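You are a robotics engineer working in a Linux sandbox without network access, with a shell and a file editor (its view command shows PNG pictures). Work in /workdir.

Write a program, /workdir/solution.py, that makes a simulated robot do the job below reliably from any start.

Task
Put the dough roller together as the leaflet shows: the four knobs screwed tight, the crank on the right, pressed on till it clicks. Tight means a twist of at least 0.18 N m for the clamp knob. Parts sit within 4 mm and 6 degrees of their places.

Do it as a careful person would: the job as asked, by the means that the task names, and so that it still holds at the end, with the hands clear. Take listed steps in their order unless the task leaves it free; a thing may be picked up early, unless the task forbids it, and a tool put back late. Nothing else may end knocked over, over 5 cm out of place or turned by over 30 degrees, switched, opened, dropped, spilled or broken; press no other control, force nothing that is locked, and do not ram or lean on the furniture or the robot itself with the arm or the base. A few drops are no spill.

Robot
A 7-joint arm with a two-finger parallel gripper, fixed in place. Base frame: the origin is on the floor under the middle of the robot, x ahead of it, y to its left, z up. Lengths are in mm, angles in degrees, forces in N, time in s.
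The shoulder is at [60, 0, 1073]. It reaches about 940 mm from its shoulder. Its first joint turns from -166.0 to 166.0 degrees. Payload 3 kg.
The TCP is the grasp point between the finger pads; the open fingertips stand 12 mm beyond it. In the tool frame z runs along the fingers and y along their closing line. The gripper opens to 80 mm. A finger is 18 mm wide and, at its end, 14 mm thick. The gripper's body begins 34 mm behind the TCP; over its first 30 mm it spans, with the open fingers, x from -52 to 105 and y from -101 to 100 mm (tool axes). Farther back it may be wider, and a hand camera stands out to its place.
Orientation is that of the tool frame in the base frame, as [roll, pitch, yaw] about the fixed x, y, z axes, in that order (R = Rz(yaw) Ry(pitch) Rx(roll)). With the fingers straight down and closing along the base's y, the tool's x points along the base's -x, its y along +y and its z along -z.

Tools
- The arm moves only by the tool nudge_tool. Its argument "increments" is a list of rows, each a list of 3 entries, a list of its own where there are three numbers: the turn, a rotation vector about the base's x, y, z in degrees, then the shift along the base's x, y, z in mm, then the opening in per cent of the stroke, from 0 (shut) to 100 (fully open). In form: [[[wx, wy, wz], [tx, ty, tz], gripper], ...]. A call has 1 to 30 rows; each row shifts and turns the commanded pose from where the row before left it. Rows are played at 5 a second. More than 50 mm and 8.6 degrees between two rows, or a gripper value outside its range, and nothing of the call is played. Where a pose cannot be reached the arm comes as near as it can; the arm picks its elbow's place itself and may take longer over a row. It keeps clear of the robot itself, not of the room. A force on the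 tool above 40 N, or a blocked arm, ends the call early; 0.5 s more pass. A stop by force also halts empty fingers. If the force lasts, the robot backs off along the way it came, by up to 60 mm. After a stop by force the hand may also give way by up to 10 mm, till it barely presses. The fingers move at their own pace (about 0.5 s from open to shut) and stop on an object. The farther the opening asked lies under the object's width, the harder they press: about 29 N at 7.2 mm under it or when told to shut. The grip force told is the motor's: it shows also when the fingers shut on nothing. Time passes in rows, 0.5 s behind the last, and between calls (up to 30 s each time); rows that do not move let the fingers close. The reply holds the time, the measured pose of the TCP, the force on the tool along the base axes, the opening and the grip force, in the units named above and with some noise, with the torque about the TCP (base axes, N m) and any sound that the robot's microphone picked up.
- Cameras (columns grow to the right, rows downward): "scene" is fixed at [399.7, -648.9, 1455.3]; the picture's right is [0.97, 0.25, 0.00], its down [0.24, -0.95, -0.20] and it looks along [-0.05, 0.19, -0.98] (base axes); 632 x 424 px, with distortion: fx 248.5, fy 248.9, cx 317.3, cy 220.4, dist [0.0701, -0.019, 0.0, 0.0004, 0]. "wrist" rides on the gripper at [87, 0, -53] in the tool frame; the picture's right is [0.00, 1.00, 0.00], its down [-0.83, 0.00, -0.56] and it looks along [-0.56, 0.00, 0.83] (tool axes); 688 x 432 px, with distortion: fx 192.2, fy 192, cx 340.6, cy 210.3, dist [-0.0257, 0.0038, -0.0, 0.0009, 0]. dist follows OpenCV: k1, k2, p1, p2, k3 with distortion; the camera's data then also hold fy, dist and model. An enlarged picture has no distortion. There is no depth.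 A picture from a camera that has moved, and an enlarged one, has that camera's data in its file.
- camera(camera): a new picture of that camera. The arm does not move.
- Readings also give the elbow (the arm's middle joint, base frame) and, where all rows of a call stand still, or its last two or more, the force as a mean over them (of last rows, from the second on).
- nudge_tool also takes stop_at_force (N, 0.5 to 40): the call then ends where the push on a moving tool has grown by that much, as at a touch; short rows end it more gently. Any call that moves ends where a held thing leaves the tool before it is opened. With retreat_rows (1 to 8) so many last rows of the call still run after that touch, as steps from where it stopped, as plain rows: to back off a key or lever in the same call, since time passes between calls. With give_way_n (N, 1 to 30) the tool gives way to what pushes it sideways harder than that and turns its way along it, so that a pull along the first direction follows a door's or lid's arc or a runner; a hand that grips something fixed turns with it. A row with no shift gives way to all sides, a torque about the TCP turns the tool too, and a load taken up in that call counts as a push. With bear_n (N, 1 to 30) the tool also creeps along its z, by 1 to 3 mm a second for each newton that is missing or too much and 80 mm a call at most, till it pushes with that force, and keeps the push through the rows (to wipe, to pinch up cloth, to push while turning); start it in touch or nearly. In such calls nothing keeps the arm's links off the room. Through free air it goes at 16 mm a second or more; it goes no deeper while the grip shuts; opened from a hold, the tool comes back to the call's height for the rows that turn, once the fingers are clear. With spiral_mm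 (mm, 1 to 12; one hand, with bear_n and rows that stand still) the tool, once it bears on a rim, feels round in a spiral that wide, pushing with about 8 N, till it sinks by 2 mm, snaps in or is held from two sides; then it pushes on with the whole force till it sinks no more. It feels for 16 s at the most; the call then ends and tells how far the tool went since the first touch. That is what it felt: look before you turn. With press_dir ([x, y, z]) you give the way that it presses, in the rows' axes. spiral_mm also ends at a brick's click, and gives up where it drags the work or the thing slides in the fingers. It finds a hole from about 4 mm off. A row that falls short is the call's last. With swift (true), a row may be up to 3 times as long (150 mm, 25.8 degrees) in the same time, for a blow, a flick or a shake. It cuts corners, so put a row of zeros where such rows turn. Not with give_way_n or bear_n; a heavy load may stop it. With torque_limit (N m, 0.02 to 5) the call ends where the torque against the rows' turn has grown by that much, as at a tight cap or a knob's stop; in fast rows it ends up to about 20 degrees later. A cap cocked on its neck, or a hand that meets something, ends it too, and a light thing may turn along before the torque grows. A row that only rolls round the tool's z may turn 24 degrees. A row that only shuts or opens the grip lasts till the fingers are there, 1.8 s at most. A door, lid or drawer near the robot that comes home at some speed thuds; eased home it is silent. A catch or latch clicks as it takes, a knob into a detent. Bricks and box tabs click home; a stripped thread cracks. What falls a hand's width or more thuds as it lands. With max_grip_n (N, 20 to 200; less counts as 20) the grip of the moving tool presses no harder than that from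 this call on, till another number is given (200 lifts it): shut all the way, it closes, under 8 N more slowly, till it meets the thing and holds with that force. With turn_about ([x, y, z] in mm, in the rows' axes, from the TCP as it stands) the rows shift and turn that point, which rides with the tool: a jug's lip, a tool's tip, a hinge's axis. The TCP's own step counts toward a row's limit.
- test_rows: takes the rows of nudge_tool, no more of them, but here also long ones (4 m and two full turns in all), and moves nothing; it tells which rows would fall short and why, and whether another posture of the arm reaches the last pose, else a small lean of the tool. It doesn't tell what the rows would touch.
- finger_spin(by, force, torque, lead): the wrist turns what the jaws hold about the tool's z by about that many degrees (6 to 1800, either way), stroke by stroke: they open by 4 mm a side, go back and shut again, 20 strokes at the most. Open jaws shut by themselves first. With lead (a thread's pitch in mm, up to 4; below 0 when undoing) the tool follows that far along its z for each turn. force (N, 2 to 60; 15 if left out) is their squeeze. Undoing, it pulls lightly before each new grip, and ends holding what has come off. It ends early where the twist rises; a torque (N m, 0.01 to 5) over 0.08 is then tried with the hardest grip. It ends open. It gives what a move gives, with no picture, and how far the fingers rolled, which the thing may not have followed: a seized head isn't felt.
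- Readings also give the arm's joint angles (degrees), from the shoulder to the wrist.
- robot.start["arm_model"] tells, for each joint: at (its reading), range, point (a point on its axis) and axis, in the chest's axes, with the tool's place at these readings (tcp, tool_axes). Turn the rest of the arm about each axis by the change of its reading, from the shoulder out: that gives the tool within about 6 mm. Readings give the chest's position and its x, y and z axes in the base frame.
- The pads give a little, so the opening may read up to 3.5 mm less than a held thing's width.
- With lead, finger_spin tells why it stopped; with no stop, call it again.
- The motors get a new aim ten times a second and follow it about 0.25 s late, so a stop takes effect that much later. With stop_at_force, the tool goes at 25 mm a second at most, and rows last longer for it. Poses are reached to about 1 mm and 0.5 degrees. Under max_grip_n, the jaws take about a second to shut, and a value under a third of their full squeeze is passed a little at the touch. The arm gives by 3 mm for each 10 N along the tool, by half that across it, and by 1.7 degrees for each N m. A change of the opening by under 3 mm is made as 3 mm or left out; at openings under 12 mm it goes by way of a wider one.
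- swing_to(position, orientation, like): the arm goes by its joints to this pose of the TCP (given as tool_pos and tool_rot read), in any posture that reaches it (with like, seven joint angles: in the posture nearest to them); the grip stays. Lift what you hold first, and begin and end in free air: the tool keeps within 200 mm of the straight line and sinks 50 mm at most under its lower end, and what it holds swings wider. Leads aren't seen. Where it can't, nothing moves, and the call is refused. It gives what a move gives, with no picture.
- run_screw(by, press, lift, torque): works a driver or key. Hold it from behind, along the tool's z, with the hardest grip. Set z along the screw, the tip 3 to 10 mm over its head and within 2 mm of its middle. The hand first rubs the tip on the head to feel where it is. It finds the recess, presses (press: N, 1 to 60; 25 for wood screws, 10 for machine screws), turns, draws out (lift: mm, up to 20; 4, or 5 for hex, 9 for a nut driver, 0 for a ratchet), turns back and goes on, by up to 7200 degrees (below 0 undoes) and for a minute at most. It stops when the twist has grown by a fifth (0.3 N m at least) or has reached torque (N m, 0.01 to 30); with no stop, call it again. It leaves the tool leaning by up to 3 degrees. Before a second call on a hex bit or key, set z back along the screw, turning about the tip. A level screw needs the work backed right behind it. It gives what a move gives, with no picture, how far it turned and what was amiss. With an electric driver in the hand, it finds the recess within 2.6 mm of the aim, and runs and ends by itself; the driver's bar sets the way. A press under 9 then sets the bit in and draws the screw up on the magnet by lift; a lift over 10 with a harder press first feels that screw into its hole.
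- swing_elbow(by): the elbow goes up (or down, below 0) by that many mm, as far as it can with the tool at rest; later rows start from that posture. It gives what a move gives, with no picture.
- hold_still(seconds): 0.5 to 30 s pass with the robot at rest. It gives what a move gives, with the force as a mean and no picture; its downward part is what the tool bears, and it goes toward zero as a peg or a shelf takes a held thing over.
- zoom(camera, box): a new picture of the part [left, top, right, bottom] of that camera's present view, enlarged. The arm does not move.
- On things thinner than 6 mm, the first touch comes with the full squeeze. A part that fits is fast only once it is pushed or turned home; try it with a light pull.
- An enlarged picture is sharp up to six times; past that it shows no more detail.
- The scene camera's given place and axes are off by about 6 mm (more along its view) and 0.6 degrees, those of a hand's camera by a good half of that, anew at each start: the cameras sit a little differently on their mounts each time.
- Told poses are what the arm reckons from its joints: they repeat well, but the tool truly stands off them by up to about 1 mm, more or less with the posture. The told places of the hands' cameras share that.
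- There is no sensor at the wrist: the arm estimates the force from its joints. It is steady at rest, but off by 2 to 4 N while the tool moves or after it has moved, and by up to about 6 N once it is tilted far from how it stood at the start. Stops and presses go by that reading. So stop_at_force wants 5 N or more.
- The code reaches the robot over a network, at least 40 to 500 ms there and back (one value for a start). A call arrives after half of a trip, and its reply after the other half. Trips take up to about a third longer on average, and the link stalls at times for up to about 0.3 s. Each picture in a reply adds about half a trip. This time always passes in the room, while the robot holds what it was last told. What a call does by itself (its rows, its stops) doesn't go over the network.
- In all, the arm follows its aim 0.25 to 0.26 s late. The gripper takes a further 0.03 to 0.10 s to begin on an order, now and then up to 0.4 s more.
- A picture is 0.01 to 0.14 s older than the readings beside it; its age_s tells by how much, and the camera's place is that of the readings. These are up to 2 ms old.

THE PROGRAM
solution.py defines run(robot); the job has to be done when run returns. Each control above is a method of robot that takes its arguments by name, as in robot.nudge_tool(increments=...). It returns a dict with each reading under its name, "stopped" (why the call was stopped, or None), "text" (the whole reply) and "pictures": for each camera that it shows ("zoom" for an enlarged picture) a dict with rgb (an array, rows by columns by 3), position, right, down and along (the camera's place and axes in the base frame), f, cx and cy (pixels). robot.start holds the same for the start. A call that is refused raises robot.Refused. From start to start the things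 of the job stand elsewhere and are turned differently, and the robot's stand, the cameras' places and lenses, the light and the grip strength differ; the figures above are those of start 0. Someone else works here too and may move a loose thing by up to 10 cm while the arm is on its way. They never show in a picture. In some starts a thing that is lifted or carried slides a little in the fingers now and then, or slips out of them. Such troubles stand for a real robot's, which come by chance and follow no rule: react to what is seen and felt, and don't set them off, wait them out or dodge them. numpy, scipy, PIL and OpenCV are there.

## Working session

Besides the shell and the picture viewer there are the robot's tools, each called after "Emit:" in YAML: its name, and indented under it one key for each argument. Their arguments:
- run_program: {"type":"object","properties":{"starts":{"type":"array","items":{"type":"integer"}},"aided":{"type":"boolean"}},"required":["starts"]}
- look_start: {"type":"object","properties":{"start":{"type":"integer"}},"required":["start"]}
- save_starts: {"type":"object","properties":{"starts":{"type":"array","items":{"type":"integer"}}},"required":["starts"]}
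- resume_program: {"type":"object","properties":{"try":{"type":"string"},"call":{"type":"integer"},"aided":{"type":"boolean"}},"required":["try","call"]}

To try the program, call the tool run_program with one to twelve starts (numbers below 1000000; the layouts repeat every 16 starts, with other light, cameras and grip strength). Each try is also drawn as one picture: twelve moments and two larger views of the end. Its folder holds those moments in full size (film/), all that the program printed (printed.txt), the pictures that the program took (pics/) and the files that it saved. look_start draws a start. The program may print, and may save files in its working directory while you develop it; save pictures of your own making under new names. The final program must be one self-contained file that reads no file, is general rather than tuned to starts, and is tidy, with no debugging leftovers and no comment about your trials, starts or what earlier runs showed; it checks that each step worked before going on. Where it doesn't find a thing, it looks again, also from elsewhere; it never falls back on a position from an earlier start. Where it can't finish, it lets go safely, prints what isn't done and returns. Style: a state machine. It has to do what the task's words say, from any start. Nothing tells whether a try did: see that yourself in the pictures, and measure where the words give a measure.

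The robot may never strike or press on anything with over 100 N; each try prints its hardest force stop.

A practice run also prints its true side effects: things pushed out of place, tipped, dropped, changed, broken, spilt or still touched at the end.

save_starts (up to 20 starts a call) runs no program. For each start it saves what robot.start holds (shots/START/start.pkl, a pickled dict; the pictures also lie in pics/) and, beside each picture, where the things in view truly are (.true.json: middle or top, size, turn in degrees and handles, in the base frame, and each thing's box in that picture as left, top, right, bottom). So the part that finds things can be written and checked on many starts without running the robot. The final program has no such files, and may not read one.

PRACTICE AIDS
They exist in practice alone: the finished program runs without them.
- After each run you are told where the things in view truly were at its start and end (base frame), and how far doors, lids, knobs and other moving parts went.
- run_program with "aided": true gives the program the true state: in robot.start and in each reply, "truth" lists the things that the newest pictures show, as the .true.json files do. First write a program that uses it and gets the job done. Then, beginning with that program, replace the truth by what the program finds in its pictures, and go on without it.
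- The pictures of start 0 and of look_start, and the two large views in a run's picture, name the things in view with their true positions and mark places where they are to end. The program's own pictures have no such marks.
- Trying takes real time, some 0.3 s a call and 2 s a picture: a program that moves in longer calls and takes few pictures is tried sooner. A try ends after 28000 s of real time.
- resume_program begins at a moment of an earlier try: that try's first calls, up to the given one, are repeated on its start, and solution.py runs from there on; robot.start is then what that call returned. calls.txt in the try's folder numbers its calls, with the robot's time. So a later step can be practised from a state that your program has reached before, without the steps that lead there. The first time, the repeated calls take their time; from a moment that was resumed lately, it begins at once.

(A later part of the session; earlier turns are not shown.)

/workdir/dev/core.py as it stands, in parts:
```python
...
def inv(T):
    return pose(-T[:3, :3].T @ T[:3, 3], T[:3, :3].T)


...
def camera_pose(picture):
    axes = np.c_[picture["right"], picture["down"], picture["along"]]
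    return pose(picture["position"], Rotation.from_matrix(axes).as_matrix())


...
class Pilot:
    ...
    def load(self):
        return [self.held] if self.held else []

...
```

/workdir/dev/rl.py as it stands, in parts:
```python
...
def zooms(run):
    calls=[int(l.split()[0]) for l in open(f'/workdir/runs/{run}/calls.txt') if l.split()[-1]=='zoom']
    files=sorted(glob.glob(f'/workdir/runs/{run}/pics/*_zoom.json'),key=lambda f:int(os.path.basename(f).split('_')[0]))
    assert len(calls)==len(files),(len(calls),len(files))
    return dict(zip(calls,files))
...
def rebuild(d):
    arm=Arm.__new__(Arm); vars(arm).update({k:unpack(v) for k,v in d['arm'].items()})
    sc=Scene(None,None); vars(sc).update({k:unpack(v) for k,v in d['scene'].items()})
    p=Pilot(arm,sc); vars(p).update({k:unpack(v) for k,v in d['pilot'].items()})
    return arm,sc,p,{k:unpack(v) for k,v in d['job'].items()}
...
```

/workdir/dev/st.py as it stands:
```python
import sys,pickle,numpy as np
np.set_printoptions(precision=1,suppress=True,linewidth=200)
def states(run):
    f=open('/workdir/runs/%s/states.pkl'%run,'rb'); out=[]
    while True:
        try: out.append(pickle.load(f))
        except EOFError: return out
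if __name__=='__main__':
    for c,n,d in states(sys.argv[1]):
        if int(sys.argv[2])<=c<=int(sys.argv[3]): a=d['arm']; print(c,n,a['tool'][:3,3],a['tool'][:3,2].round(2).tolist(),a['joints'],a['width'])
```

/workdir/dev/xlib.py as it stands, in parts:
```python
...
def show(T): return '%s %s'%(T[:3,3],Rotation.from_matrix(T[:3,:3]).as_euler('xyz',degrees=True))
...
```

```bash
cd /workdir && cat src/b_parts.py
```

```text
# --------------------------------------------------------------------------
# The dough roller's parts and the things around them
# --------------------------------------------------------------------------

RED, PINK, NOT_RED, CREAM, BLACK, STEEL, WOOD, BRASS, MIRROR, EDGE = range(10)

WALL_X, STUD_Y = 88.0, 27.0         # the studs stand at +-WALL_X, +-STUD_Y in the frame
SHAFT_Z, STUD_TOP = 74.5, 144.0     # heights over the frame's foot
TALL_H, TOP_H, KNOB_H = 42.0, 20.0, 20.0
BOARD_H, KNOB_LOBES = 8.0, 12
COLLAR_X, SHAFT_END = 103.0, 117.0  # along the drive roller, from its middle
CRANK_THROW, HUB_LENGTH = 56.0, 20.3


def rest_on(shape, R, height, yaws):
    """Notes a way in which the shape can lie: its axes, its origin's height and the headings that differ."""
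    shape.rests.append((R, height, yaws))


def make_frame():
    """Origin under its middle, the label at -y, so that its right side is +x."""
    s = Shape("frame", 4.0, RED)
    s.box((-109.8, -69.8, 2), (109.8, 69.8, 18.3), RED, weight=0.4, foot=0.15)
    for x in (-WALL_X, WALL_X):
        s.box((x - 7.9, -37.8, 21.2), (x + 7.9, 37.8, SHAFT_Z), RED, foot=0.4)
        s.cut((x, 0, SHAFT_Z), X, 7.0)
        for y in (-STUD_Y, STUD_Y):
            s.cylinder((x, y, SHAFT_Z), (x, y, STUD_TOP - 1), 3.87, weight=0.3, rims=(0, 0))
            s.circle(np.array([x, y, STUD_TOP]), Z, 3.0, step=1.2)
    s.skin = s.skin[~((np.abs(s.skin[:, 0]) < 63) & (np.abs(s.skin[:, 1] + 54) < 11) & (s.skin[:, 5] > 0))]
    for y in (-58.5, -49.5):
        s.add_skin(np.c_[spread(-58, 58, 4.0), np.full((29, 2), (y, 21.3))], Z, NOT_RED, 1200.0)
    corners = [(-60.2, -61.3, 21.3), (60.2, -61.3, 21.3), (60.2, -46.8, 21.3), (-60.2, -46.8, 21.3)]
    for k in range(4):
        s.line(corners[k - 1], corners[k], Z, Z, 2.0)
    rest_on(s, np.eye(3), 0, range(0, 360, 12))
    return s


def make_machine(parts, yaw):
    """The frame and the parts on it as one shape to search for, headed about so."""
    s = make_frame()
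    for shape, T in parts:
        s.boxes += [np.sort(apply(T, box), axis=0) for box in shape.boxes]
        s.cylinders += [(apply(T, a), apply(T, b), radius) for a, b, radius in shape.cylinders]
        P, N, rest = np.hsplit(shape.skin, (3, 6))
        s.skin = np.vstack([s.skin, np.c_[apply(T, P), N @ T[:3, :3].T, rest]])
    s.rests = [(turn(Z, yaw), 0, range(-48, 49, 12))]
    return s


def make_roller(name, drive):
    """Along x; the drive roller has its collar and its long end at +x."""
    s = Shape(name, 3.0, STEEL)
    s.cylinder((-76, 0, 0), (76, 0, 0), 20.0, STEEL, rims=(0, 0))
    cos, sin = ring(44)
    out, along = cos * Y + sin * Z, cos * Z - sin * Y
    for side in (-X, X):        # the two edges of each chamfer
        s.add_edges(76 * side + 20 * out, along, out, (out + 2 * side) / np.sqrt(5), 2.0)
        s.add_edges(78 * side + 18 * out, along, side, (2 * out + side) / np.sqrt(5), 2.0)
    s.cylinder((-98.4, 0, 0), (-78, 0, 0), 6.0, STEEL, weight=0.4, rims=(2.0, 0))
    if drive:
        s.cylinder((78, 0, 0), (99.2, 0, 0), 6.0, STEEL, weight=0.4, rims=(0, 0))
        s.cylinder((99.2, 0, 0), (COLLAR_X, 0, 0), 9.6, BRASS, rims=(2.0, 2.0))
        s.cylinder((COLLAR_X, 0, 0), (SHAFT_END - 0.8, 0, 0), 6.0, STEEL, weight=0.4, rims=(0, 2.0))
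    else:
        s.cylinder((78, 0, 0), (98.4, 0, 0), 6.0, STEEL, weight=0.4, rims=(0, 2.0))
    rest_on(s, np.eye(3), 23, range(0, 360 if drive else 180, 10))
    s.twins = [pose(R=turn(Z, 180))] if drive else []
    return s


def make_block(name, height, colour, grooves):
    """Origin in its middle, its length along y; grooves tells on which of its z faces they run."""
    s, h = Shape(name, 2.0, colour), height / 2 - 0.1
    s.box((-7.9, -37.85, -h), (7.9, 37.85, h), colour)
    for side in grooves:
        s.cut((0, 0, side * h), X, 7.0)
        a = np.radians(spread(0, 180, 22.5))[:, None]
        for face in (-1, 1):
            s.line((-7.9, face * 6.5, side * h), (7.9, face * 6.5, side * h), side * Z, side * Z, 0.7)
            s.add_edges(face * 7.9 * X + side * h * Z + 6.4 * (np.cos(a) * Y - side * np.sin(a) * Z),
                        np.sin(a) * Y + side * np.cos(a) * Z, face * X, face * X, 1.0)
    for y in (-STUD_Y, STUD_Y):
        on_face = np.abs(s.skin[:, 5]) > 0.5
        s.skin[on_face & (np.hypot(s.skin[:, 0], s.skin[:, 1] - y) < 5.8), 6] = -1
        for side in (-1, 1):
            s.circle(np.array([0, y, side * h]), side * Z, 4.6, 1.5, step=1.8)
    rest_on(s, np.eye(3), height / 2, range(0, 180, 12))
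    rest_on(s, turn(Y, 90), 8, range(0, 360 // len(grooves), 12))
    rest_on(s, turn(X, 90), 38, range(0, 360 // len(grooves), 15))
    if len(grooves) == 1:
        rest_on(s, turn(Y, 180), height / 2, range(0, 180, 12))
        s.twins = [pose(R=turn(Y, 180))]
    return s


def make_knob():
    """Origin in its middle; the threaded hole opens towards -z."""
    s = Shape("knob", 1.6, BLACK)
    s.cylinder((0, 0, -4.5), (0, 0, 8.2), 12.2, BLACK, weight=0.3, rims=(0, 0))
    s.cylinder((0, 0, -10), (0, 0, -4.5), 8.05, BLACK, weight=0.3, rims=(1.0, 0))
    s.circle(-10 * Z, -Z, 4.2)
    s.flanks[0] = (*s.flanks[0][:2], 12.65, 0.3)
    cos, sin = ring(5 * KNOB_LOBES)
    phase, out = KNOB_LOBES * np.arctan2(sin, cos), cos * X + sin * Y
    radius = 12.35 + 0.47 * np.cos(phase)
    along = radius * np.cross(Z, out) - 0.47 * KNOB_LOBES * np.sin(phase) * out
    along /= np.linalg.norm(along, axis=1)[:, None]
    side = np.cross(along, Z)
    s.add_edges(0.9 * radius * out + 10.05 * Z, along, Z, side, 0.8)
    s.add_edges(radius * out + 8.2 * Z, along, (side + Z) / np.sqrt(2), side, 0.6)
    s.add_edges(radius * out - 4.5 * Z, along, -Z, side, 0.6)
    rest_on(s, np.eye(3), KNOB_H / 2, [0])
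    rest_on(s, turn(Y, 180), KNOB_H / 2, [0])
    rest_on(s, turn(Y, 90), 12.5, range(0, 360, 20))
    s.twins = [pose(R=turn(Y, 180))]
    s.phases = [pose(R=turn(Z, third * 120 / KNOB_LOBES)) for third in (0, -1, 1)]
    return s


def make_crank():
    """Origin in the socket's mouth, z along hub and handle, x along the arm."""
    s = Shape("crank", 2.0, STEEL)
    s.cylinder((0, 0, 0), (0, 0, HUB_LENGTH), 12.0, STEEL)
    s.circle(np.zeros(3), -Z, 7.0, 0.5)
    s.box((11, -7.3, 14.2), (63.7, 7.3, 19.0), MIRROR)
    s.cylinder((CRANK_THROW, 0, 30), (CRANK_THROW, 0, 68), 9.95, WOOD, rims=(0, 0))
    s.cylinder((CRANK_THROW, 0, 68), (CRANK_THROW, 0, 70.5), 8.6, WOOD, weight=0, rims=(0, 0.6))
    s.cylinder((CRANK_THROW, 0, 19), (CRANK_THROW, 0, 30), 8.0, WOOD, weight=0, rims=(0, 0))
    rest_on(s, np.eye(3), 4, range(0, 360, 15))
    for side in (-90, 90):
        rest_on(s, turn(X, side), 12, range(0, 360, 12))
    s.twins = [about(10 * Z, turn(axis, angle)) for axis in (X, Z) for angle in (-11, 11)]
    return s


def make_board():
    """The parts board with the peg and the rest for the crank."""
    s = Shape("board", 6.0, WOOD)
    s.box((-105, -125, 0), (105, 125, BOARD_H - 0.5), WOOD, foot=0.3)
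    s.step = 1.5
    s.cylinder((75, 30, BOARD_H), (75, 30, 20), 5.0, rims=(0, 1.0))
    s.box((63, 80, BOARD_H), (87, 92, 22), foot=0)
    rest_on(s, np.eye(3), 0, range(0, 360, 10))
    s.twins = [pose(R=turn(Z, 180))]
    return s


def make_slab(name, lo, hi):
    s = Shape(name, 12.0)
    s.box(lo, hi)
    return s


def make_leaflet():
    """A sheet with three rows of red drawings that leans back on a stand; origin under its lowest row."""
    s = Shape("leaflet", 12.0, RED, lift=27.0, berth=35.0)
    foot, up, normal = np.array([0, -14.0, 3]), turn(X, -30) @ Z, turn(X, -30) @ -Y

    def on_sheet(across, along):
        return np.array([foot + u * X + w * up for u in across for w in along])

    border = on_sheet((-210, 210), (0, 297))[[0, 1, 3, 2]]
    for k in range(4):
        s.line(border[k - 1], border[k], normal, normal)
    for u, w in itertools.product((-136, 0, 136), (27, 115, 203)):
        drawing = on_sheet(u + np.array([-16, 0, 16]), (w - 4, w + 4))
        s.add_skin(drawing, normal, RED if (u, w) == (0, 27) else PINK, 1500.0)
        s.add_skin(on_sheet((u - 62, u + 62), (w, w + 30)), normal, NOT_RED, 500.0)
        s.add_skin(on_sheet((u - 20, u + 20), [w + 64]), normal, NOT_RED, 500.0)
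    s.boxes = [np.array([(-209, y + 11, z - 16), (209, 166, z + 16)]) for _, y, z in on_sheet([0], spread(0, 297, 37))]
    rest_on(s, np.eye(3), 0, range(0, 360, 10))
    return s


@functools.lru_cache(None)
def make_hand(opening, whole=False):
    """The gripper in the tool frame; whole adds the camera and the arm's last link."""
    s, y = Shape("hand"), opening / 2
    for lo, hi in (((-9, y, -9), (9, y + 14.5, 12)), ((-10, y + 5, -24), (10, y + 22, -9)),
                   ((-10.5, y, -34), (10.5, y + 26.5, -24))):
        s.boxes += [np.array([lo, hi]), np.array([hi, lo]) * (1, -1, 1)]
    s.boxes += [((-20, -102, -55), (20, 102, -34)), ((-27, -104, -80), (27, 104, -55)),
                ((-32, -104, -145), (32, 104, -80)), ((-54, -24, -92), (-25, 24, -47))]
    if whole:
        s.boxes += [((68, -14, -85), (108, 14, -45)), ((20, -14, -105), (85, 14, -60)),
                    ((-48, -48, -290), (48, 48, -105))]
    s.boxes = [np.sort(np.array(b, float), axis=0) for b in s.boxes]
    return s


def make_forearm():
    """Origin in the wrist's middle, y along the wrist's axis, z away from the elbow; it bulges to one side."""
    s = Shape("forearm", 20.0, berth=6.0)
    s.cylinder((0, -56, 0), (0, 120, 0), 54.0)
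    s.cylinder((0, 120, 0), (0, 132, 0), 38.0)
    s.box((-38, 20, -200), (38, 114, -40))
    s.cylinder((0, 0, -330), (0, 0, -170), 60.0)
    return s


FRAME = make_frame()
DRIVE, PLAIN = make_roller("drive roller", True), make_roller("plain roller", False)
TALL = make_block("tall block", TALL_H, CREAM, (-1, 1))
TOP = make_block("top block", TOP_H, RED, (-1,))
KNOB, CRANK = make_knob(), make_crank()
BOARD, LEAFLET = make_board(), make_leaflet()
CRADLE = make_slab("cradle", (-135, -90, 0), (135, 90, BOARD_H - 1))
FOREARM = make_forearm()
ROLLERS = (DRIVE, PLAIN)


# --------------------------------------------------------------------------
# How the parts go together, and how they can be held and put down
# --------------------------------------------------------------------------

# seats: where its origin ends, in the frame's axes; turns: the ways round that fit; way: the way out of the seat;
# mouth: how far out it comes free; stop: how far out a straight push ends; early: how far out it may be let go;
# twist: how far it is screwed on before it is let go.
Joint = namedtuple("Joint", "seats turns way mouth stop early twist", defaults=(0, 0, 0))


def rolls(axis, first=np.eye(3), step=15):
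    return [turn(axis, angle) @ first for angle in range(0, 360, step)]


def on_walls(height, ys=(0,)):
    return [np.array([x, y, height]) for x in (-WALL_X, WALL_X) for y in ys]


UPPER_SHAFT_Z = SHAFT_Z + TALL_H
STUD_FREE = STUD_TOP - UPPER_SHAFT_Z - TOP_H
JOINTS = {      # in the leaflet's order
    DRIVE: Joint([SHAFT_Z * Z], rolls(X), Z, 22.0),
    TALL: Joint(on_walls(SHAFT_Z + TALL_H / 2), [np.eye(3), turn(X, 180), turn(Y, 180), turn(Z, 180)],
                Z, STUD_TOP - SHAFT_Z, early=36),
    PLAIN: Joint([UPPER_SHAFT_Z * Z], rolls(X) + rolls(X, turn(Z, 180)), Z, 22.0),
    TOP: Joint(on_walls(UPPER_SHAFT_Z + TOP_H / 2), [np.eye(3), turn(Z, 180)], Z, STUD_FREE + TOP_H, early=19),
    KNOB: Joint(on_walls(UPPER_SHAFT_Z + TOP_H + KNOB_H / 2, (-STUD_Y, STUD_Y)), rolls(Z),
                Z, STUD_FREE, stop=STUD_FREE - 0.8, twist=60),
    CRANK: Joint([np.array([COLLAR_X, 0, SHAFT_Z])], rolls(X, turn(Y, 90)), X, SHAFT_END - COLLAR_X)}

# How a part may be let go on the table: an axis of it, its angle to the vertical, the slack, the work that this leaves.
STANDS = {DRIVE: [(X, 90, 6, 0)], PLAIN: [(X, 90, 6, 0)],
          TALL: [(Z, 0, 10, 0), (Z, 180, 10, 0), (X, 0, 25, 5), (X, 180, 25, 5), (Y, 0, 4, 7), (Y, 180, 4, 7)],
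          TOP: [(Z, 0, 20, 0), (X, 0, 28, 5), (X, 180, 28, 5), (Y, 0, 4, 10), (Y, 180, 4, 10), (Z, 180, 20, 22)],
          KNOB: [(Z, 0, 22, 0), (Z, 90, 16, 5), (Z, 180, 25, 22)],
          CRANK: [(Y, 0, 16, 0), (Y, 180, 16, 2)]}

Grip = namedtuple("Grip", "tool width cost")      # the tool's pose in the part's axes


def grip_at(point, closing, approach, width, cost):
    return [Grip(pose(point, np.c_[np.cross(y, approach), y, approach]), width, cost) for y in (closing, -closing)]


def flat_grips(centre, size, axis, cost):
    """Grips on two opposite faces of a box, from all sides and to several depths."""
    grips, closing = [], np.eye(3)[axis]
    for angle in range(0, 360, 15):
        approach = turn(closing, angle) @ across(closing)
        edge = (np.array(size) / 2 / (np.abs(approach) + 1e-9)).min()
        for depth, extra in ((7, 0.1), (4, 0), (1, 0.6), (-2, 1.3)):
            grips += grip_at(centre - (edge - depth) * approach, closing, approach, size[axis], cost + extra)
    return grips


def round_grips(centre, axis, width, leans, backs, cost, step=15):
    """Grips across a cylinder; leans maps the angles towards its axis to their cost, backs the TCP's distances."""
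    grips = []
    for angle in np.arange(0, 360, step):
        square = turn(axis, angle) @ across(axis)
        for (lean, a), (back, b) in itertools.product(leans.items(), backs.items()):
            approach = square * np.cos(np.radians(lean)) + axis * np.sin(np.radians(lean))
            grips += grip_at(centre - back * approach, np.cross(axis, square), approach, width, cost + a + b)
    return grips


@functools.lru_cache(None)
def grips_of(shape):
    if shape in ROLLERS:
        leans = {a: abs(a) / 40 for a in np.arange(-30, 31, 7.5)}
        return [grip for x in (0, -15, 15)
                for grip in round_grips(x * X, X, 40, leans, {2: 0, 6: 0.6}, abs(x) / 12, 7.5)]
    if shape is KNOB:
        return (round_grips(2 * Z, Z, 25.5, dict.fromkeys(range(-90, 91, 15), 0), {4: 0, 7: 0.6}, 0, 22.5)
                + round_grips(-3 * Z, Z, 25.5, dict.fromkeys((35, 40, 45, 65), 0), {7: 0}, 1.0, 22.5)
                + flat_grips(0 * Z, (14, 14, KNOB_H), 2, 1.5))
    if shape is CRANK:
        leans, backs = {a: abs(a) / 60 for a in range(-90, 46, 15)}, {3: 0, 6: 0.6, 8: 1.8}
        return ([grip for z in (34, 40, 47, 54, 61)
                 for grip in round_grips(CRANK_THROW * X + z * Z, Z, 20, leans, backs, abs(z - 40) / 20)]
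                + flat_grips(CRANK_THROW * X + 42.4 * Z, (16, 16, 56.3), 2, 1.0)
                + flat_grips(29 * X + 16.6 * Z, (8, 14.6, 4.8), 2, 1.5)
                + flat_grips(HUB_LENGTH / 2 * Z, (18, 18, HUB_LENGTH), 2, 2.0))
    height = TALL_H if shape is TALL else TOP_H
    return (flat_grips(0 * Y, (16, 76, height), 0, 0) + flat_grips(0 * Y, (16, 76, height), 1, 0.5)
            + [grip for y in (-14, 14) for axis in (0, 2) for grip in flat_grips(y * Y, (16, 48, height), axis, 1.0)])
```

```bash
cd /workdir && cat src/e_arm.py src/f_scene.py
```

```text
# --------------------------------------------------------------------------
# The arm
# --------------------------------------------------------------------------

UPPER_ARM, LOWER_ARM = np.array([82.5, 0, 316]), np.array([-82.5, 0, 384])
WRIST_TO_TCP = np.array([-88.0, 0, 207])
STROKE = 80.0
REACH = 1000.0                          # from the middle of the base
TOUCH = 9.0                             # N at which a careful move stops
STILL = (np.zeros(3), np.zeros(3))      # a row that doesn't move


def pointing_down(yaw, tilt=0.0):
    """Tool axes with the camera looking towards yaw; tilt lifts the camera and draws the fingers back."""
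    return turn(Z, yaw) @ np.diag([-1.0, 1, -1]) @ turn(Y, tilt)


class Arm:
    def __init__(self, robot):
        self.robot = robot
        model = robot.start["arm_model"]
        self.shoulder = np.add(robot.start["chest position"], model["point"][0])
        self.limits = np.array(model["range"])
        self.lens, self.correction = robot.start["pictures"]["wrist"], np.eye(4)
        self.wait(0.5)
        self.aim, self.opening = self.tool, self.width
        self.mount = inv(self.tool) @ camera_pose(self.whole_picture("wrist"))

    def take(self, reply):
        self.reply = reply
        self.tool = pose(reply["tool_pos"], Rotation.from_euler("xyz", reply["tool_rot"], degrees=True).as_matrix())
        self.joints, self.width = np.array(reply["joint angles"]), reply["gripper_width"]
        return not reply["stopped"]

    def azimuth(self, p):
        return heading(p - self.shoulder)

    def links(self, q):
        """The forearm and the tool's pose at these joint angles."""
        R = turn(Z, q[0]) @ turn(Y, q[1]) @ turn(Z, q[2])
        wrist = self.shoulder + R @ UPPER_ARM + R @ turn(Y, q[3]) @ LOWER_ARM
        forearm = pose(wrist, R @ turn(Y, q[3]) @ turn(Z, q[4]))
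        return Thing(FOREARM, forearm), forearm @ pose(R=turn(Y, q[5])) @ pose(WRIST_TO_TCP, turn(Z, q[6]))

    def postures(self, T):
        """The joint angles that reach a tool pose, one row for each posture, and how awkward each is."""
        q7 = np.radians(np.tile(np.arange(self.limits[6, 0] + 6, self.limits[6, 1] - 5, 4.0), 2))
        branch = np.repeat([1, -1], len(q7) // 2)
        c, s, z6 = np.cos(q7)[:, None], np.sin(q7)[:, None], T[:3, 2]
        x6, y6 = c * T[:3, 0] - s * T[:3, 1], s * T[:3, 0] + c * T[:3, 1]
        d = T[:3, 3] - WRIST_TO_TCP[2] * z6 - WRIST_TO_TCP[0] * x6 - self.shoulder
        a, b = np.linalg.norm(UPPER_ARM), np.linalg.norm(LOWER_ARM)
        bend = ((d * d).sum(1) - a * a - b * b) / (2 * a * b)
        if bend.min() > 0.98:
            return np.zeros((0, 7)), np.zeros(0)
        q4 = np.arccos(np.clip(bend, -1, 1)) + np.radians(angle_between(UPPER_ARM, LOWER_ARM))
        c, s = np.cos(q4), np.sin(q4)
        vx = c * UPPER_ARM[0] - s * UPPER_ARM[2] + LOWER_ARM[0]
        vz = s * UPPER_ARM[0] + c * UPPER_ARM[2] + LOWER_ARM[2]
        dx, dz = (d * x6).sum(1), d @ z6
        lean = vz / np.hypot(dx, dz)
        q6 = np.arctan2(-dx, dz) + branch * np.arccos(np.clip(lean, -1, 1))
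        z4 = np.cos(q6)[:, None] * z6 - np.sin(q6)[:, None] * x6
        x4 = (d - vz[:, None] * z4) / vx[:, None]
        y4 = np.cross(z4, x4)
        q5 = np.arctan2(-(y6 * x4).sum(1), (y6 * y4).sum(1))
        z3 = c[:, None] * z4 - s[:, None] * x4
        ahead = np.where((z3[:, :2] * d[:, :2]).sum(1) >= 0, 1, -1)
        q1, q2 = np.arctan2(ahead * z3[:, 1], ahead * z3[:, 0]), ahead * np.arccos(np.clip(z3[:, 2], -1, 1))
        y2 = np.c_[-np.sin(q1), np.cos(q1), 0 * q1]
        q3 = np.arctan2((np.cross(y2, y4) * z3).sum(1), (y2 * y4).sum(1))
        q = np.degrees(np.c_[q1, q2, q3, q4, q5, (q6 + np.pi / 2) % (2 * np.pi) - np.pi / 2, q7])
        room = np.minimum(q - self.limits[:, 0], self.limits[:, 1] - q)
        room[:, 3] = np.minimum(room[:, 3], q[:, 3] - 33)
        cost = (np.clip(1 - room / 25, 0, None) ** 2).sum(1) * 3 + (q[:, 2] / 70) ** 2 + (q[:, 4] / 120) ** 2
        possible = (bend <= 0.98) & (np.abs(lean) <= 1) & (room.min(1) >= 5) & (y4[:, 2] ** 2 <= 0.6)
        return q[possible], cost[possible]

    def posture(self, T, near=None):
        """The easiest of the postures, or the nearest to a given one, and its cost; (None, inf) if there is none."""
        q, cost = self.postures(T)
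        if not len(q):
            return None, np.inf
        best = np.argmin(cost if near is None else cost + (((q - near) / 12) ** 2).sum(1))
        return q[best], cost[best]

    def wait(self, seconds):
        self.take(self.robot.hold_still(seconds=seconds))

    def play(self, steps, **options):
        """Plays rows of (turn, shift); true if nothing stopped them."""
        stroke = float(np.clip(self.opening / STROKE * 100, 0, 100))
        rows = [[list(map(float, spin)), list(map(float, shift)), stroke] for spin, shift in steps]
        done = self.take(self.robot.nudge_tool(increments=rows, **options))
        start = self.aim
        for spin, shift in steps:
            self.aim = moved(self.aim, np.r_[shift, np.radians(spin)])
        way = self.aim[:3, 3] - start[:3, 3]
        if not done and "row's line" in self.reply["stopped"] and way.any():
            got = (self.tool[:3, 3] - start[:3, 3]) @ way / (way @ way)
            self.aim = moved(start, got * difference(self.aim, start))
        elif not done or options.keys() & {"give_way_n", "bear_n"}:
            self.aim = self.tool
        return done

    def line(self, T, step=40.0, rest=1, **options):
        """Goes straight to T, by so many mm a row."""
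        d = difference(T, self.aim)
        shift, spin = d[:3], np.degrees(d[3:])
        count = int(np.clip(np.ceil(max(np.linalg.norm(shift) / step, np.linalg.norm(spin) / 7)), 1, 30 - rest))
        return self.play([(spin / count, shift / count)] * count + [STILL] * rest, **options)

    def arc(self, point, axis, degrees):
        """Turns the tool about a line."""
        count = int(np.ceil(abs(degrees) / 7.5))
        way = [about(point, turn(axis, angle)) @ self.aim for angle in np.linspace(0, degrees, count + 1)]
        return self.play([(axis * degrees / count, (b - a)[:3, 3]) for a, b in zip(way, way[1:])] + [STILL])

    def relax(self, along=(1, 1, 1)):
        """Stops pushing, by aiming at where the tool is."""
        self.line(shifted(self.aim, (self.tool - self.aim)[:3, 3] * along))

    def glide(self, T, force, step=4.0):
        """Goes straight to T until a touch; after the first third it makes up for how far it has strayed sideways."""
        way = T[:3, 3] - self.aim[:3, 3]
        if np.linalg.norm(way) > 6:
            if not self.line(shifted(T, -0.65 * way), step, stop_at_force=force):
                return False
            error = self.aim[:3, 3] - self.tool[:3, 3]
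            log("  strayed", error, apart(self.aim, self.tool)[1])  # dbg
            T = shifted(T, np.clip(error - unit(way) * (error @ unit(way)), -1, 1))
        return self.line(T, step, stop_at_force=force)

    def feel_round(self, way):
        """Bears lightly on what stands in the way and slides about in a spiral; true as soon as the tool goes on."""
        start = self.tool
        centre = shifted(self.aim, ((start - self.aim)[:3, 3] @ way + 1.6) * way)
        for radius in 0.73 * np.sqrt(np.arange(25)):
            free = self.line(shifted(centre, radius * turn(way, 280 * radius) @ across(way)), rest=0)
            log("    feel", (self.aim - centre)[:3, 3], (self.tool - centre)[:3, 3], self.reply["contact_force"])  # dbg
            if not free or (self.tool - start)[:3, 3] @ way > 0.9:
                break
        self.relax()
        return (self.tool - start)[:3, 3] @ way > 0.9

    def feed(self, way, T, step=5.0):
        """Goes along a way until it is level with T, and feels its way past what catches it."""
        for _ in range(5):
            self.line(shifted(self.aim, (T - self.aim)[:3, 3] @ way * way), step, stop_at_force=TOUCH + 2)
            log("  fed", (T - self.tool)[:3, 3] @ way, self.reply["contact_force"], self.reply["stopped"])  # dbg
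            if (T - self.tool)[:3, 3] @ way < 4 or not self.feel_round(way):
                break

    def swing(self, T, q):
        """Goes to T by the joints; where that is refused, along the same way in rows."""
        angles = Rotation.from_matrix(T[:3, :3]).as_euler("xyz", degrees=True)
        try:
            done = self.take(self.robot.swing_to(position=T[:3, 3].tolist(), orientation=angles.tolist(),
                                                 like=q.tolist()))
        except self.robot.Refused:
            log("swing refused")  # dbg
            way = [self.links(between)[1] for between in self.joint_path(self.joints, q, 25)[1:-1]]
            return all(self.line(between, rest=0) for between in [*way, T])
        self.aim = T if done else self.tool
        return done

    @staticmethod
    def joint_path(start, end, step):
        span = np.abs((end - start) * (2, 2, 2, 2, 1, 1, 0.7)).max()
        return np.linspace(start, end, int(span / step) + 2)

    def grip(self, opening):
        self.opening = min(opening, STROKE)
        self.play([STILL] * 2)

    def spin(self, **order):
        done = self.take(self.robot.finger_spin(**order))
        self.aim, self.opening = self.tool, self.width
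        return done

    def heard(self, *sounds):
        return any(sound in line for line in self.reply["text"].splitlines() if line.startswith("heard")
                   for sound in sounds)

    def whole_picture(self, camera):
        rows, columns = self.robot.start["pictures"][camera]["rgb"].shape[:2]
        return self.robot.zoom(camera=camera, box=[0, 0, columns, rows])["pictures"]["zoom"]

    def look(self, P=None, margin=12.0, held=()):
        """An enlarged picture from the hand's camera that takes in the points P."""
        size = np.array(self.lens["rgb"].shape[1::-1])
        lo, hi = 0 * size, size
        if P is not None:
            q = apply(inv(self.tool @ self.mount @ self.correction), P)
            depth = np.maximum(q[:, 2:], 20)
            uv = self.lens["f"] * q[:, :2] / depth
            uv *= 1 + self.lens["dist"][0] * np.minimum((uv ** 2).sum(1, keepdims=True) / self.lens["f"] ** 2, 4)
            uv += (self.lens["cx"], self.lens["cy"])
            pad = margin * self.lens["f"] / depth
            lo, hi = np.clip((uv - pad).min(0), 0, size), np.clip((uv + pad).max(0), 0, size)
        half = size / 2 * np.clip(((hi - lo) / size).max(), 1 / 6, 1)
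        centre = np.clip((lo + hi) / 2, half, size - half)
        box = np.clip(np.round(np.r_[centre - half, centre + half]), 0, np.r_[size, size])
        picture = self.robot.zoom(camera="wrist", box=box.astype(int).tolist())["pictures"]["zoom"]
        tool = camera_pose(picture) @ inv(self.mount)
        riders = [Thing(make_hand(round(self.width)), np.eye(4)), *held]
        return View(picture, self.correction, tool, [Thing(shape, tool @ T) for shape, T in riders])


# --------------------------------------------------------------------------
# What is known about the table
# --------------------------------------------------------------------------

SURE, LIKELY = 0.85, 0.66       # how well edges and colours must bear a sighting out

Sighting = namedtuple("Sighting", "thing support")


def flat(mm, degrees, height=0.3):
    """The stiffness of something that stands flat on the table."""
    return stiffness_of((mm, mm, height, 0.002, 0.002, degrees))


def appraise(shape, starts, views, stiffness, others, reaches=(4, 3, 2, 1.2, 0.8, 0.8), least=0.4):
    """The best of the fits from several starts."""
    poses = [fit(shape, T @ phase, views, stiffness, others, reaches) for T in starts for phase in shape.phases]
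    return max((Sighting(Thing(shape, T), edge_support(shape, T, views, others, least)) for T in poses),
               key=lambda sighting: sighting.support.merit if sighting.support.views else -np.inf)


def with_twins(thing):
    return [thing.pose] + [thing.pose @ twin for twin in thing.shape.twins]


def right_way_up(block, views, others):
    """A top block, turned over if need be: its upper face is grooved if the shade varies in the middle of it."""
    side = np.sign(block.pose[2, 2])
    P = apply(block.pose, [(x, y, side * TOP_H / 2) for x in (-3, 0, 3) for y in range(-19, 20)])
    grooved = 0.0
    for view in views:
        if angle_between(view.eye - P.mean(0), side * block.pose[:3, 2]) < 58 and view.shows(P, others).all():
            light = sample(log_colour(view.rgb), view.project(P)[0].reshape(3, -1, 2))[..., 2].mean(0)
            steps = np.abs(np.diff(light))
            grooved += min(2 * steps[10:-10].sum() - steps.sum(), 1.2) - 0.6
    return Thing(TOP, with_twins(block)[int(grooved * side > 0)])


def sight_frame(view, levels, table=None):
    """What may be the frame in a view, the best first."""
    clues = Clues(view, np.mean(levels), table)
    found = [appraise(FRAME, [T], [view], flat(15, 5, 15), (), (8, 6, 5, 4, 3, 2, 1.5, 1))
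             for blob in clues.blobs(RED, np.mean(levels), 4000) for _, T in clues.match(FRAME, blob, levels)
             if clues.likeness(FRAME, T)[0] > 0.4]
    return sorted((s for s in found if s.support.views), key=lambda s: -s.support.share)


def table_colour(views, frame):
    P = apply(frame, [(x, y, 0) for x in range(-100, 101, 10) for y in (-110, -100, 100, 110)])
    spots = [sample(log_colour(view.rgb), view.project(P)[0][None])[0][view.shows(P, [Thing(FRAME, frame)])]
             for view in views]
    return np.median(np.vstack(spots), axis=0)


def rough_calibration(views, frame, table):
    """The frame's pose and the camera's offset that explain where the views show the frame."""
    A, b, yaws = [np.c_[0 * np.eye(3), 0.1 * np.eye(3)], np.c_[0.05 * np.eye(3), 0 * np.eye(3)]], [0 * X] * 2, [0]
    for view in views:
        for thing, support in sight_frame(view, frame[2, 3] + np.array([-12, 0, 12]), table)[:1]:
            d = difference(thing.pose, frame)
            if support.share > 0.45 and np.linalg.norm(d[:3]) < 60 and abs(d[5]) < 0.2:
                A.append(np.c_[np.eye(3), -view.cam[:3, :3]])
                b.append(d[:3])
                yaws.append(d[5])
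    solution = np.linalg.lstsq(np.vstack(A), np.concatenate(b), rcond=None)[0]
    return moved(frame, np.r_[solution[:3], 0, 0, np.median(yaws)]), pose(solution[3:])


def best_calibration(near, far, guesses):
    """Calibrates from each guess of the frame and the correction; the best support, frame and correction."""
    results = []
    for frame, correction in guesses:
        for _ in range(4):
            frame, correction = calibrate(near + far, frame, correction)
        results.append((edge_support(FRAME, frame, near), frame, correction))
    support, frame, correction = max(results, key=lambda result: result[0].merit)
    return support, *calibrate(near + far, frame, correction)


class Scene:
    def __init__(self, frame, table):
        self.frame, self.table = frame, table
        self.fitted = []        # parts on the frame, in the frame's axes
        self.loose = []         # parts that lie about
        self.around = {}        # board, cradle and leaflet by their shapes

    @property
    def level(self):
        return self.frame[2, 3]

    def machine(self, frame=None):
        frame = self.frame if frame is None else frame
        return [Thing(FRAME, frame)] + [Thing(shape, frame @ T) for shape, T in self.fitted]

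    def everything(self, but=None):
        return [t for t in [*self.machine(), *self.loose, *self.around.values()] if t is not but]

    def standing(self, but=None):
        """The things that can hide a part."""
        return [t for t in self.everything(but) if t.shape not in (BOARD, CRADLE)]

    def free_seats(self, shape):
        taken = [T[:3, 3] for other, T in self.fitted if other is shape]
        return [seat for seat in JOINTS[shape].seats if all(np.linalg.norm(seat - p) > 20 for p in taken)]

    def missing(self, shape):
        return len(self.free_seats(shape)) - sum(t.shape is shape for t in self.loose)

    def forget(self, thing):
        self.loose = [t for t in self.loose if t is not thing]

    def near_frame(self, p):
        return np.linalg.norm(p[:2] - self.frame[:2, 3]) < 700

    def within_reach(self, p):
        return self.near_frame(p) and np.linalg.norm(p[:2]) < REACH

    def on_frame(self, thing):
        return thing.pose[2, 3] > self.level + SHAFT_Z - 10

    def follow_frame(self, views, guesses=()):
        """Measures the frame anew, which may have slid; false if the views show that it is somewhere else."""
        starts = [self.frame, *(self.frame @ pose(mm * X) for mm in (-5, 5)), *guesses]
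        found = [appraise(FRAME, [T], views, flat(2, 0.7, 0.01), self.machine(T)[1:] + self.loose, least=0.08)
                 for T in starts]
        frame, support = max(found, key=lambda s: s.support.share + 0.04 * (s is found[0]))
        log("  frame", support, difference(frame.pose, self.frame)[[0, 1, 5]] * (1, 1, 57.3), truly(frame), [s.support.share for s in found[:3]])  # dbg
        if support.share > 0.5 and support.merit > 50:      # a glimpse of it isn't enough to go by
            self.frame = frame.pose
        return support.share > 0.5 or not found[0].support.views

    def seek_frame(self, views):
        """Where the views suggest the frame, not far from where it was."""
        shape, starts = make_machine(self.fitted, heading(self.frame[:3, 0])), []
        for view in views:
            centre, depth = view.project(self.frame[:3, 3] + FRAME.lift * Z)
            near = np.linalg.norm(np.indices(view.rgb.shape[1::-1]).T - centre, axis=2) < 150 * view.f / depth
            found = Clues(view, self.level, self.table).match(shape, np.argwhere(near)[:, ::-1], [self.level])
            starts += [T @ pose(mm * X) for _, T in found for mm in range(-24, 25, 12)]
        return [fit(FRAME, T, views, flat(15, 5, 0.01), self.machine(T)[1:], (10, 8, 6, 5, 4, 3)) for T in starts]

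    def find_large(self, shape, views):
        """Looks for the board or the leaflet."""
        others = self.standing(self.around.get(shape))
        guesses = []
        for view in views:
            clues = Clues(view, self.level, self.table, others)
            guesses += [(score * (view.project(T[:3, 3] + shape.lift * Z)[1] / view.f) ** 2, T)
                        for blob in clues.blobs(shape.colour, self.level + shape.lift, 12000 if shape is BOARD else 500)
                        for score, T in clues.match(shape, blob, [self.level])
                        if self.near_frame(T[:3, 3]) and not overlap(Thing(shape, T), others[0], 10)]
        starts = [T for _, T in sorted(guesses, key=lambda guess: -guess[0])[:6]]
        if starts:
            thing, support = appraise(shape, starts, views, flat(15, 6), others, (14, 12, 9, 6, 4, 3, 2, 1), 0.25)
            thing, support = appraise(shape, with_twins(thing), views, flat(4, 2), others, least=0.25)
            log("  large", shape.name, thing.pose, support, truly(thing))  # dbg
            if support.share > 0.35:
                self.around[shape] = thing

    def note_cradle(self):
        """The cradle lies under the rollers."""
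        poses = [t.pose for t in self.loose if t.shape in ROLLERS]
        if poses and CRADLE not in self.around:
            x, y, _ = np.mean([T[:3, 3] for T in poses], axis=0)
            self.around[CRADLE] = Thing(CRADLE, pose((x, y, self.level), turn(Z, heading(poses[0][:3, 0]))))

    def judge(self, shape, T, views, others):
        """Fits a loose part from a guess and from its look-alikes."""
        stiffness = stiffness_of((5, 5, 1.5, 3, 3, 8) if shape in ROLLERS else (5, 5, 4, 6, 6, 8))
        first = appraise(shape, [T], views, stiffness, others)
        if first.support.share < 0.3 or (shape is CRANK and first.support.share > 0.8):
            return first
        thing, support = appraise(shape, with_twins(first.thing), views, stiffness, others)
        if shape is TOP and abs(thing.pose[2, 2]) > 0.8:
            thing = right_way_up(thing, views, others)
        return Sighting(thing, support)

    def has_room_for(self, thing):
        """Whether a part can lie there; up on the frame it may hang on the studs or lie in the grooves."""
        others = [t for t in self.standing() if t.shape is thing.shape or not self.on_frame(thing)]
        return lowest(thing) > self.level - 7 and not any(overlap(thing, other) for other in others)

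    def accept(self, sightings, clues, least):
        """Adds the sightings that the pictures bear out well enough, the best first."""
        added = []
        for thing, support in sorted(sightings, key=lambda s: -s.support.merit):
            looks = np.array([c.likeness(*thing) for c in clues])
            colour = looks[:, 0] @ looks[:, 1] / (looks[:, 1].sum() + 1e-6)
            trust = support.share + 0.3 * colour - 0.18 * (support.views < 2)
            if trust > least and self.missing(thing.shape) > 0 and self.has_room_for(thing):
                log("  seen", thing.shape.name, thing.pose, support, colour, truly(thing))  # dbg
                self.loose.append(thing)
                added.append(thing)
        for c in clues:
            c.erase(added)
        return added

    def review(self, views):
        """Measures the loose parts anew that the views show, drops those that are gone, looks for the missing."""
        shown = [t for t in self.loose if edge_support(*t, views, self.standing(t), 0.7).views]
        again = [self.judge(*t, views, self.standing(t)) for t in shown]
        for thing in shown:
            self.forget(thing)
        clues = [Clues(view, self.level, self.table, self.standing()) for view in views]
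        for least in (SURE, LIKELY):
            self.accept(again, clues, least)
            for group, c in itertools.product(((TALL, TOP, KNOB), ROLLERS, (CRANK,)), clues):
                while self.accept([s for shape in group if self.missing(shape) > 0
                                   for s in self.discover(shape, c, views)], clues, least):
                    pass
        self.note_cradle()
        if BOARD in self.around:
            board, support = appraise(BOARD, with_twins(self.around[BOARD]), views, flat(1.5, 0.7),
                                      self.standing(), least=0.05)
            if support.share > 0.45:
                self.around[BOARD] = board

    def discover(self, shape, clues, views):
        """Sightings of a shape wherever a view shows its colour."""
        height = self.level + 20
        return [self.judge(shape, T, views, self.standing())
                for blob in clues.blobs(shape.colour, height, 1200 if shape in ROLLERS else 70)
                if len(blob) < 0.3 * clues.maps[0].size
                and self.within_reach(clues.view.on_plane(blob.mean(0), height)[0])
                for _, T in clues.match(shape, blob, [self.level + 5])[:3]
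                if np.all(np.array(clues.likeness(shape, T)) > (-0.3 if shape is TALL else 0.1, 0.4))]
```

View /workdir/runs/053_start71/film.png

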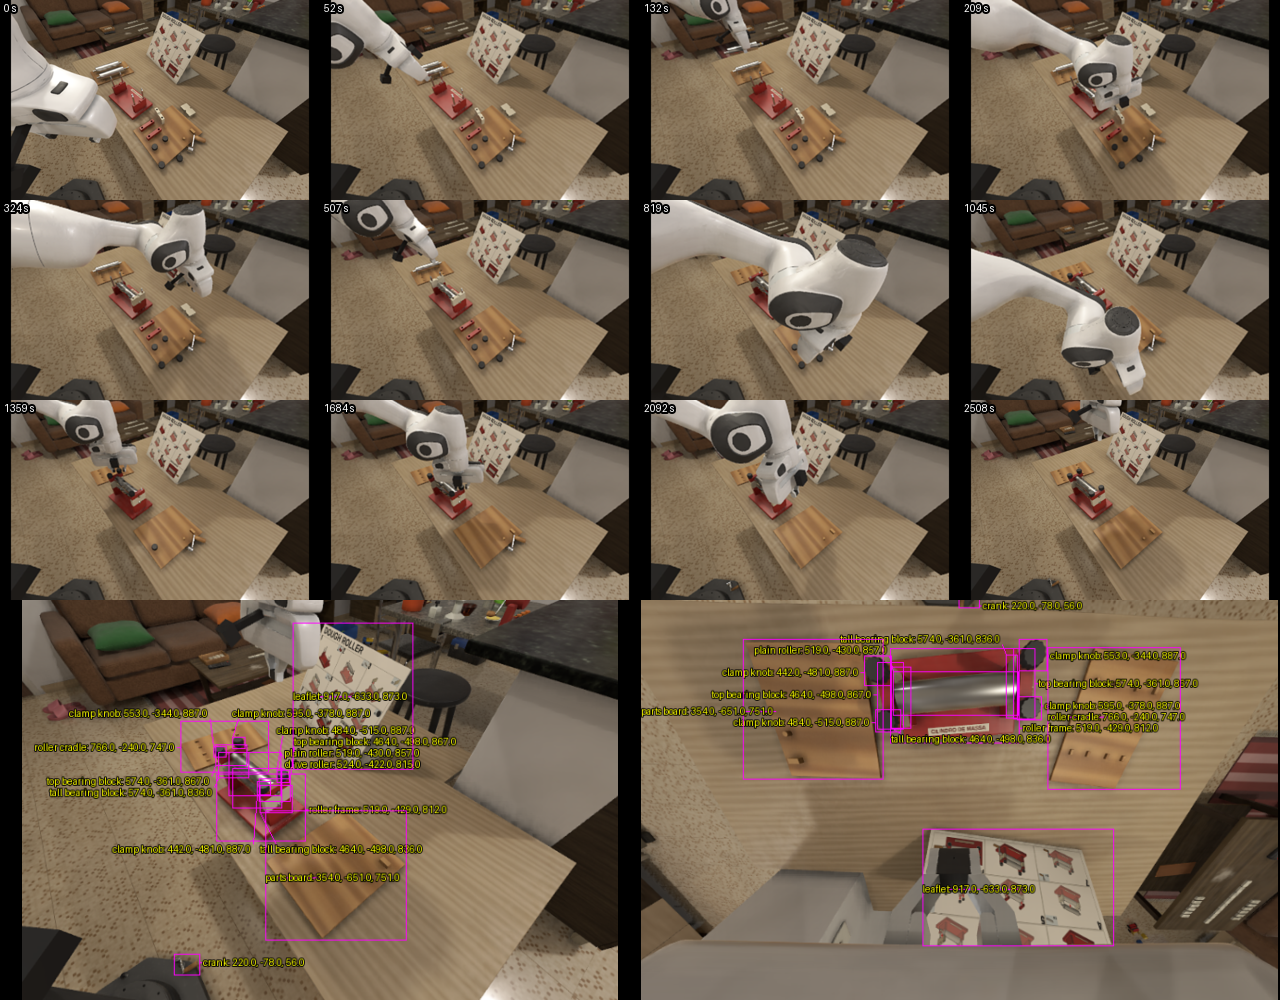

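```bash
cd /workdir && wc -l runs/053_start71/calls.txt && awk '{ if ($0 ~ /./) print }' runs/053_start71/calls.txt | cut -c1-260 | awk -F' ' '{print}' | grep -n "" | sed -n '1,5p'; grep -n "left the\|slip\|no longer\|dropped" runs/053_start71/calls.txt | cut -c1-300 | head; cat dev/rl.py; cat dev/t56.py
```

```text
945 runs/053_start71/calls.txt
1:1 1.3 s hold_still
2:2 1.7 s zoom
3:3 2.3 s zoom
4:4 12.0 s swing_to
5:5 12.4 s zoom
"""offline replay helpers"""
import sys,json,glob,os
sys.path.insert(0,'/workdir/dev')
from xlib import *
import core
from st import states
exec(open('/workdir/dev/resume_tail.py').read().split('def restore')[0])
def zooms(run):
    calls=[int(l.split()[0]) for l in open(f'/workdir/runs/{run}/calls.txt') if l.split()[-1]=='zoom']
    files=sorted(glob.glob(f'/workdir/runs/{run}/pics/*_zoom.json'),key=lambda f:int(os.path.basename(f).split('_')[0]))
    assert len(calls)==len(files),(len(calls),len(files))
    return dict(zip(calls,files))
def picture(f):
    d=json.load(open(f)); d['rgb']=cv2.imread(f[:-4]+'png')[...,::-1].copy(); return d
def rebuild(d):
    arm=Arm.__new__(Arm); vars(arm).update({k:unpack(v) for k,v in d['arm'].items()})
    sc=Scene(None,None); vars(sc).update({k:unpack(v) for k,v in d['scene'].items()})
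    p=Pilot(arm,sc); vars(p).update({k:unpack(v) for k,v in d['pilot'].items()})
    return arm,sc,p,{k:unpack(v) for k,v in d['job'].items()}
def view_of(arm,f,held=(),width=None):
    pic=picture(f); tool=camera_pose(pic)@inv(arm.mount)
    return View(pic,arm.correction,tool,[Thing(s,tool@T) for s,T in [Thing(make_hand(round(arm.width if width is None else width)),np.eye(4)),*held]])
from rl import *
run='049_start56'; Zs=zooms(run); C=sorted(Zs)
arm,sc,p,j=rebuild(states('048_start104')[5][2]); arm.correction=np.eye(4)
print(C[:18])
V=[view_of(arm,Zs[c],width=80) for c in C[4:14]]
far,near=V[:5],V[5:]
s,F,corr=best_calibration(near,far,[(sc.frame,np.eye(4))]); print(s,show(F),show(corr))
pickle.dump((F,corr),open('/tmp/c56.pkl','wb'))
arm.correction=corr; sc.frame=F; sc.loose=[]
sc.fitted=[Thing(s,pose(q)) for s in (DRIVE,TALL,PLAIN,TOP,KNOB) for q in JOINTS[s].seats]
core.ECHO.clear()
for cs in ([506,509],[533],[555,558],[561,564]):
    V=[view_of(arm,Zs[c],width=33) for c in cs]
    ok=sc.follow_frame(V); print(cs,core.LOG[-1],show(sc.frame))
```

```bash
cd /workdir && awk '$2>1640 && $2<1960' runs/053_start71/calls.txt | tr '\n' ';' ; cat > dev/t71.py <<'E'
from rl import *
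run='053_start71'; Zs=zooms(run); C=sorted(Zs)
times={int(l.split()[0]):float(l.split()[1]) for l in open(f'/workdir/runs/{run}/calls.txt')}
arm,sc,p,j=rebuild(states('048_start103')[5][2])
for c in C:
    if 1680<times[c]<1960:
        pic=json.load(open(Zs[c])); T=camera_pose(pic)@inv(arm.mount)
        print(c,times[c],os.path.basename(Zs[c]),show(T))
E
cd dev && python3 t71.py
```

```text
635 1683.7 s finger_spin;636 1685.0 s nudge_tool;637 1752.5 s finger_spin;638 1753.8 s nudge_tool;639 1765.2 s finger_spin;640 1766.8 s nudge_tool;641 1768.9 s swing_to;642 1770.1 s nudge_tool;643 1770.5 s zoom;644 1774.1 s swing_to;645 1775.4 s nudge_tool;646 1775.7 s zoom;647 1778.8 s swing_to;648 1780.7 s nudge_tool;649 1781.1 s zoom;650 1782.5 s nudge_tool;651 1786.1 s swing_to;652 1788.0 s nudge_tool;653 1788.4 s zoom;654 1794.0 s nudge_tool;655 1795.3 s nudge_tool;656 1796.8 s swing_to;657 1802.1 s nudge_tool;658 1802.5 s zoom;659 1805.0 s nudge_tool;660 1806.7 s nudge_tool;661 1808.8 s nudge_tool;662 1810.2 s nudge_tool;663 1811.9 s nudge_tool;664 1813.8 s nudge_tool;665 1814.1 s zoom;666 1817.4 s nudge_tool;667 1822.1 s swing_to;668 1823.3 s nudge_tool;669 1824.5 s nudge_tool;670 1826.3 s swing_to;671 1827.5 s nudge_tool;672 1827.9 s zoom;673 1830.1 s swing_to;674 1831.4 s nudge_tool;675 1831.8 s zoom;676 1842.7 s swing_to;677 1844.0 s nudge_tool;678 1844.3 s zoom;679 1846.0 s swing_to;680 1847.3 s nudge_tool;681 1847.7 s zoom;682 1849.4 s swing_to;683 1850.6 s nudge_tool;684 1851.0 s zoom;685 1852.7 s swing_to;686 1854.0 s nudge_tool;687 1854.3 s zoom;688 1856.3 s swing_to;689 1857.6 s nudge_tool;690 1857.9 s zoom;691 1878.6 s swing_to;692 1879.9 s nudge_tool;693 1880.3 s zoom;694 1882.6 s swing_to;695 1883.9 s nudge_tool;696 1884.2 s zoom;697 1888.2 s swing_to;698 1889.5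 s nudge_tool;699 1889.8 s zoom;700 1893.4 s swing_to;701 1894.8 s nudge_tool;702 1895.1 s zoom;703 1898.2 s swing_to;704 1899.5 s nudge_tool;705 1899.9 s zoom;706 1922.8 s swing_to;707 1924.1 s nudge_tool;708 1924.5 s zoom;709 1927.1 s swing_to;710 1928.4 s nudge_tool;711 1928.8 s zoom;712 1938.4 s swing_to;713 1939.7 s nudge_tool;714 1940.0 s zoom;715 1942.4 s swing_to;716 1943.7 s nudge_tool;717 1944.1 s zoom;718 1952.6 s swing_to;719 1953.9 s nudge_tool;720 1954.3 s zoom;721 1955.8 s swing_to;722 1957.1 s nudge_tool;723 1957.5 s zoom;724 1959.2 s swing_to;643 1770.5 705_zoom.json [ 477.6 -505.7 1042.8] [179.9  15.1 129.4]
646 1775.7 709_zoom.json [ 474.9 -523.8 1042.8] [ 180.    14.9 -140.5]
649 1781.1 712_zoom.json [ 287.4 -770.6  899.9] [-180.    14.9  152.1]
653 1788.4 716_zoom.json [ 305.6 -766.1  900.3] [-180.    14.8   62.2]
658 1802.5 721_zoom.json [ 320.9 -764.7  823. ] [171.1  16.9  76.3]
665 1814.1 728_zoom.json [ 326.9 -785.6  836.4] [170.7  16.8  76.2]
672 1827.9 735_zoom.json [ 258.9 -674.   976.5] [ 179.7   14.8 -158.5]
675 1831.8 738_zoom.json [ 406.8 -616.   962.6] [ 179.7  -25.2 -158.4]
678 1844.3 741_zoom.json [ 260.  -705.2 1060.8] [-180.   -10.   105.9]
681 1847.7 744_zoom.json [ 441.9 -626.2 1061. ] [179.9 -10.  121.3]
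684 1851.0 747_zoom.json [ 595.2 -500.7 1060.9] [-179.9  -10.   136.9]
687 1854.3 750_zoom.json [ 709.9 -339.6 1061. ] [-180.   -10.1  152.3]
690 1857.9 753_zoom.json [ 777.5 -153.1 1061. ] [179.7 -10.2 168. ]
693 1880.3 757_zoom.json [ 558.3 -383.8  994.2] [ 179.9  -15.  -133. ]
696 1884.2 760_zoom.json [ 470.3 -477.8  993. ] [ 179.6   19.9 -133.2]
699 1889.8 763_zoom.json [ 456.1 -370.1  985.7] [180.  25. 137.]
702 1895.1 766_zoom.json [ 565.2 -380.4  992.6] [-179.8   20.    47. ]
705 1899.9 769_zoom.json [ 476.3 -474.9  994.2] [-180.   -14.9   46.9]
708 1924.5 772_zoom.json [ 408.1 -626.7  974.5] [179.9  15.1  24.4]
711 1928.8 775_zoom.json [ 263.1 -692.3  961.1] [179.9 -24.8  24.6]
714 1940.0 778_zoom.json [ 729.1 -327.2  954.2] [-179.9  -25.    71.7]
717 1944.1 781_zoom.json [ 779.2 -176.6  968.1] [-179.9   14.9   71.5]
720 1954.3 784_zoom.json [ 786.   102.7 1061. ] [-179.9  -10.2 -171.9]
723 1957.5 787_zoom.json [ 793.1  -25.6 1061. ] [179.9 -10.2 178.2]
```

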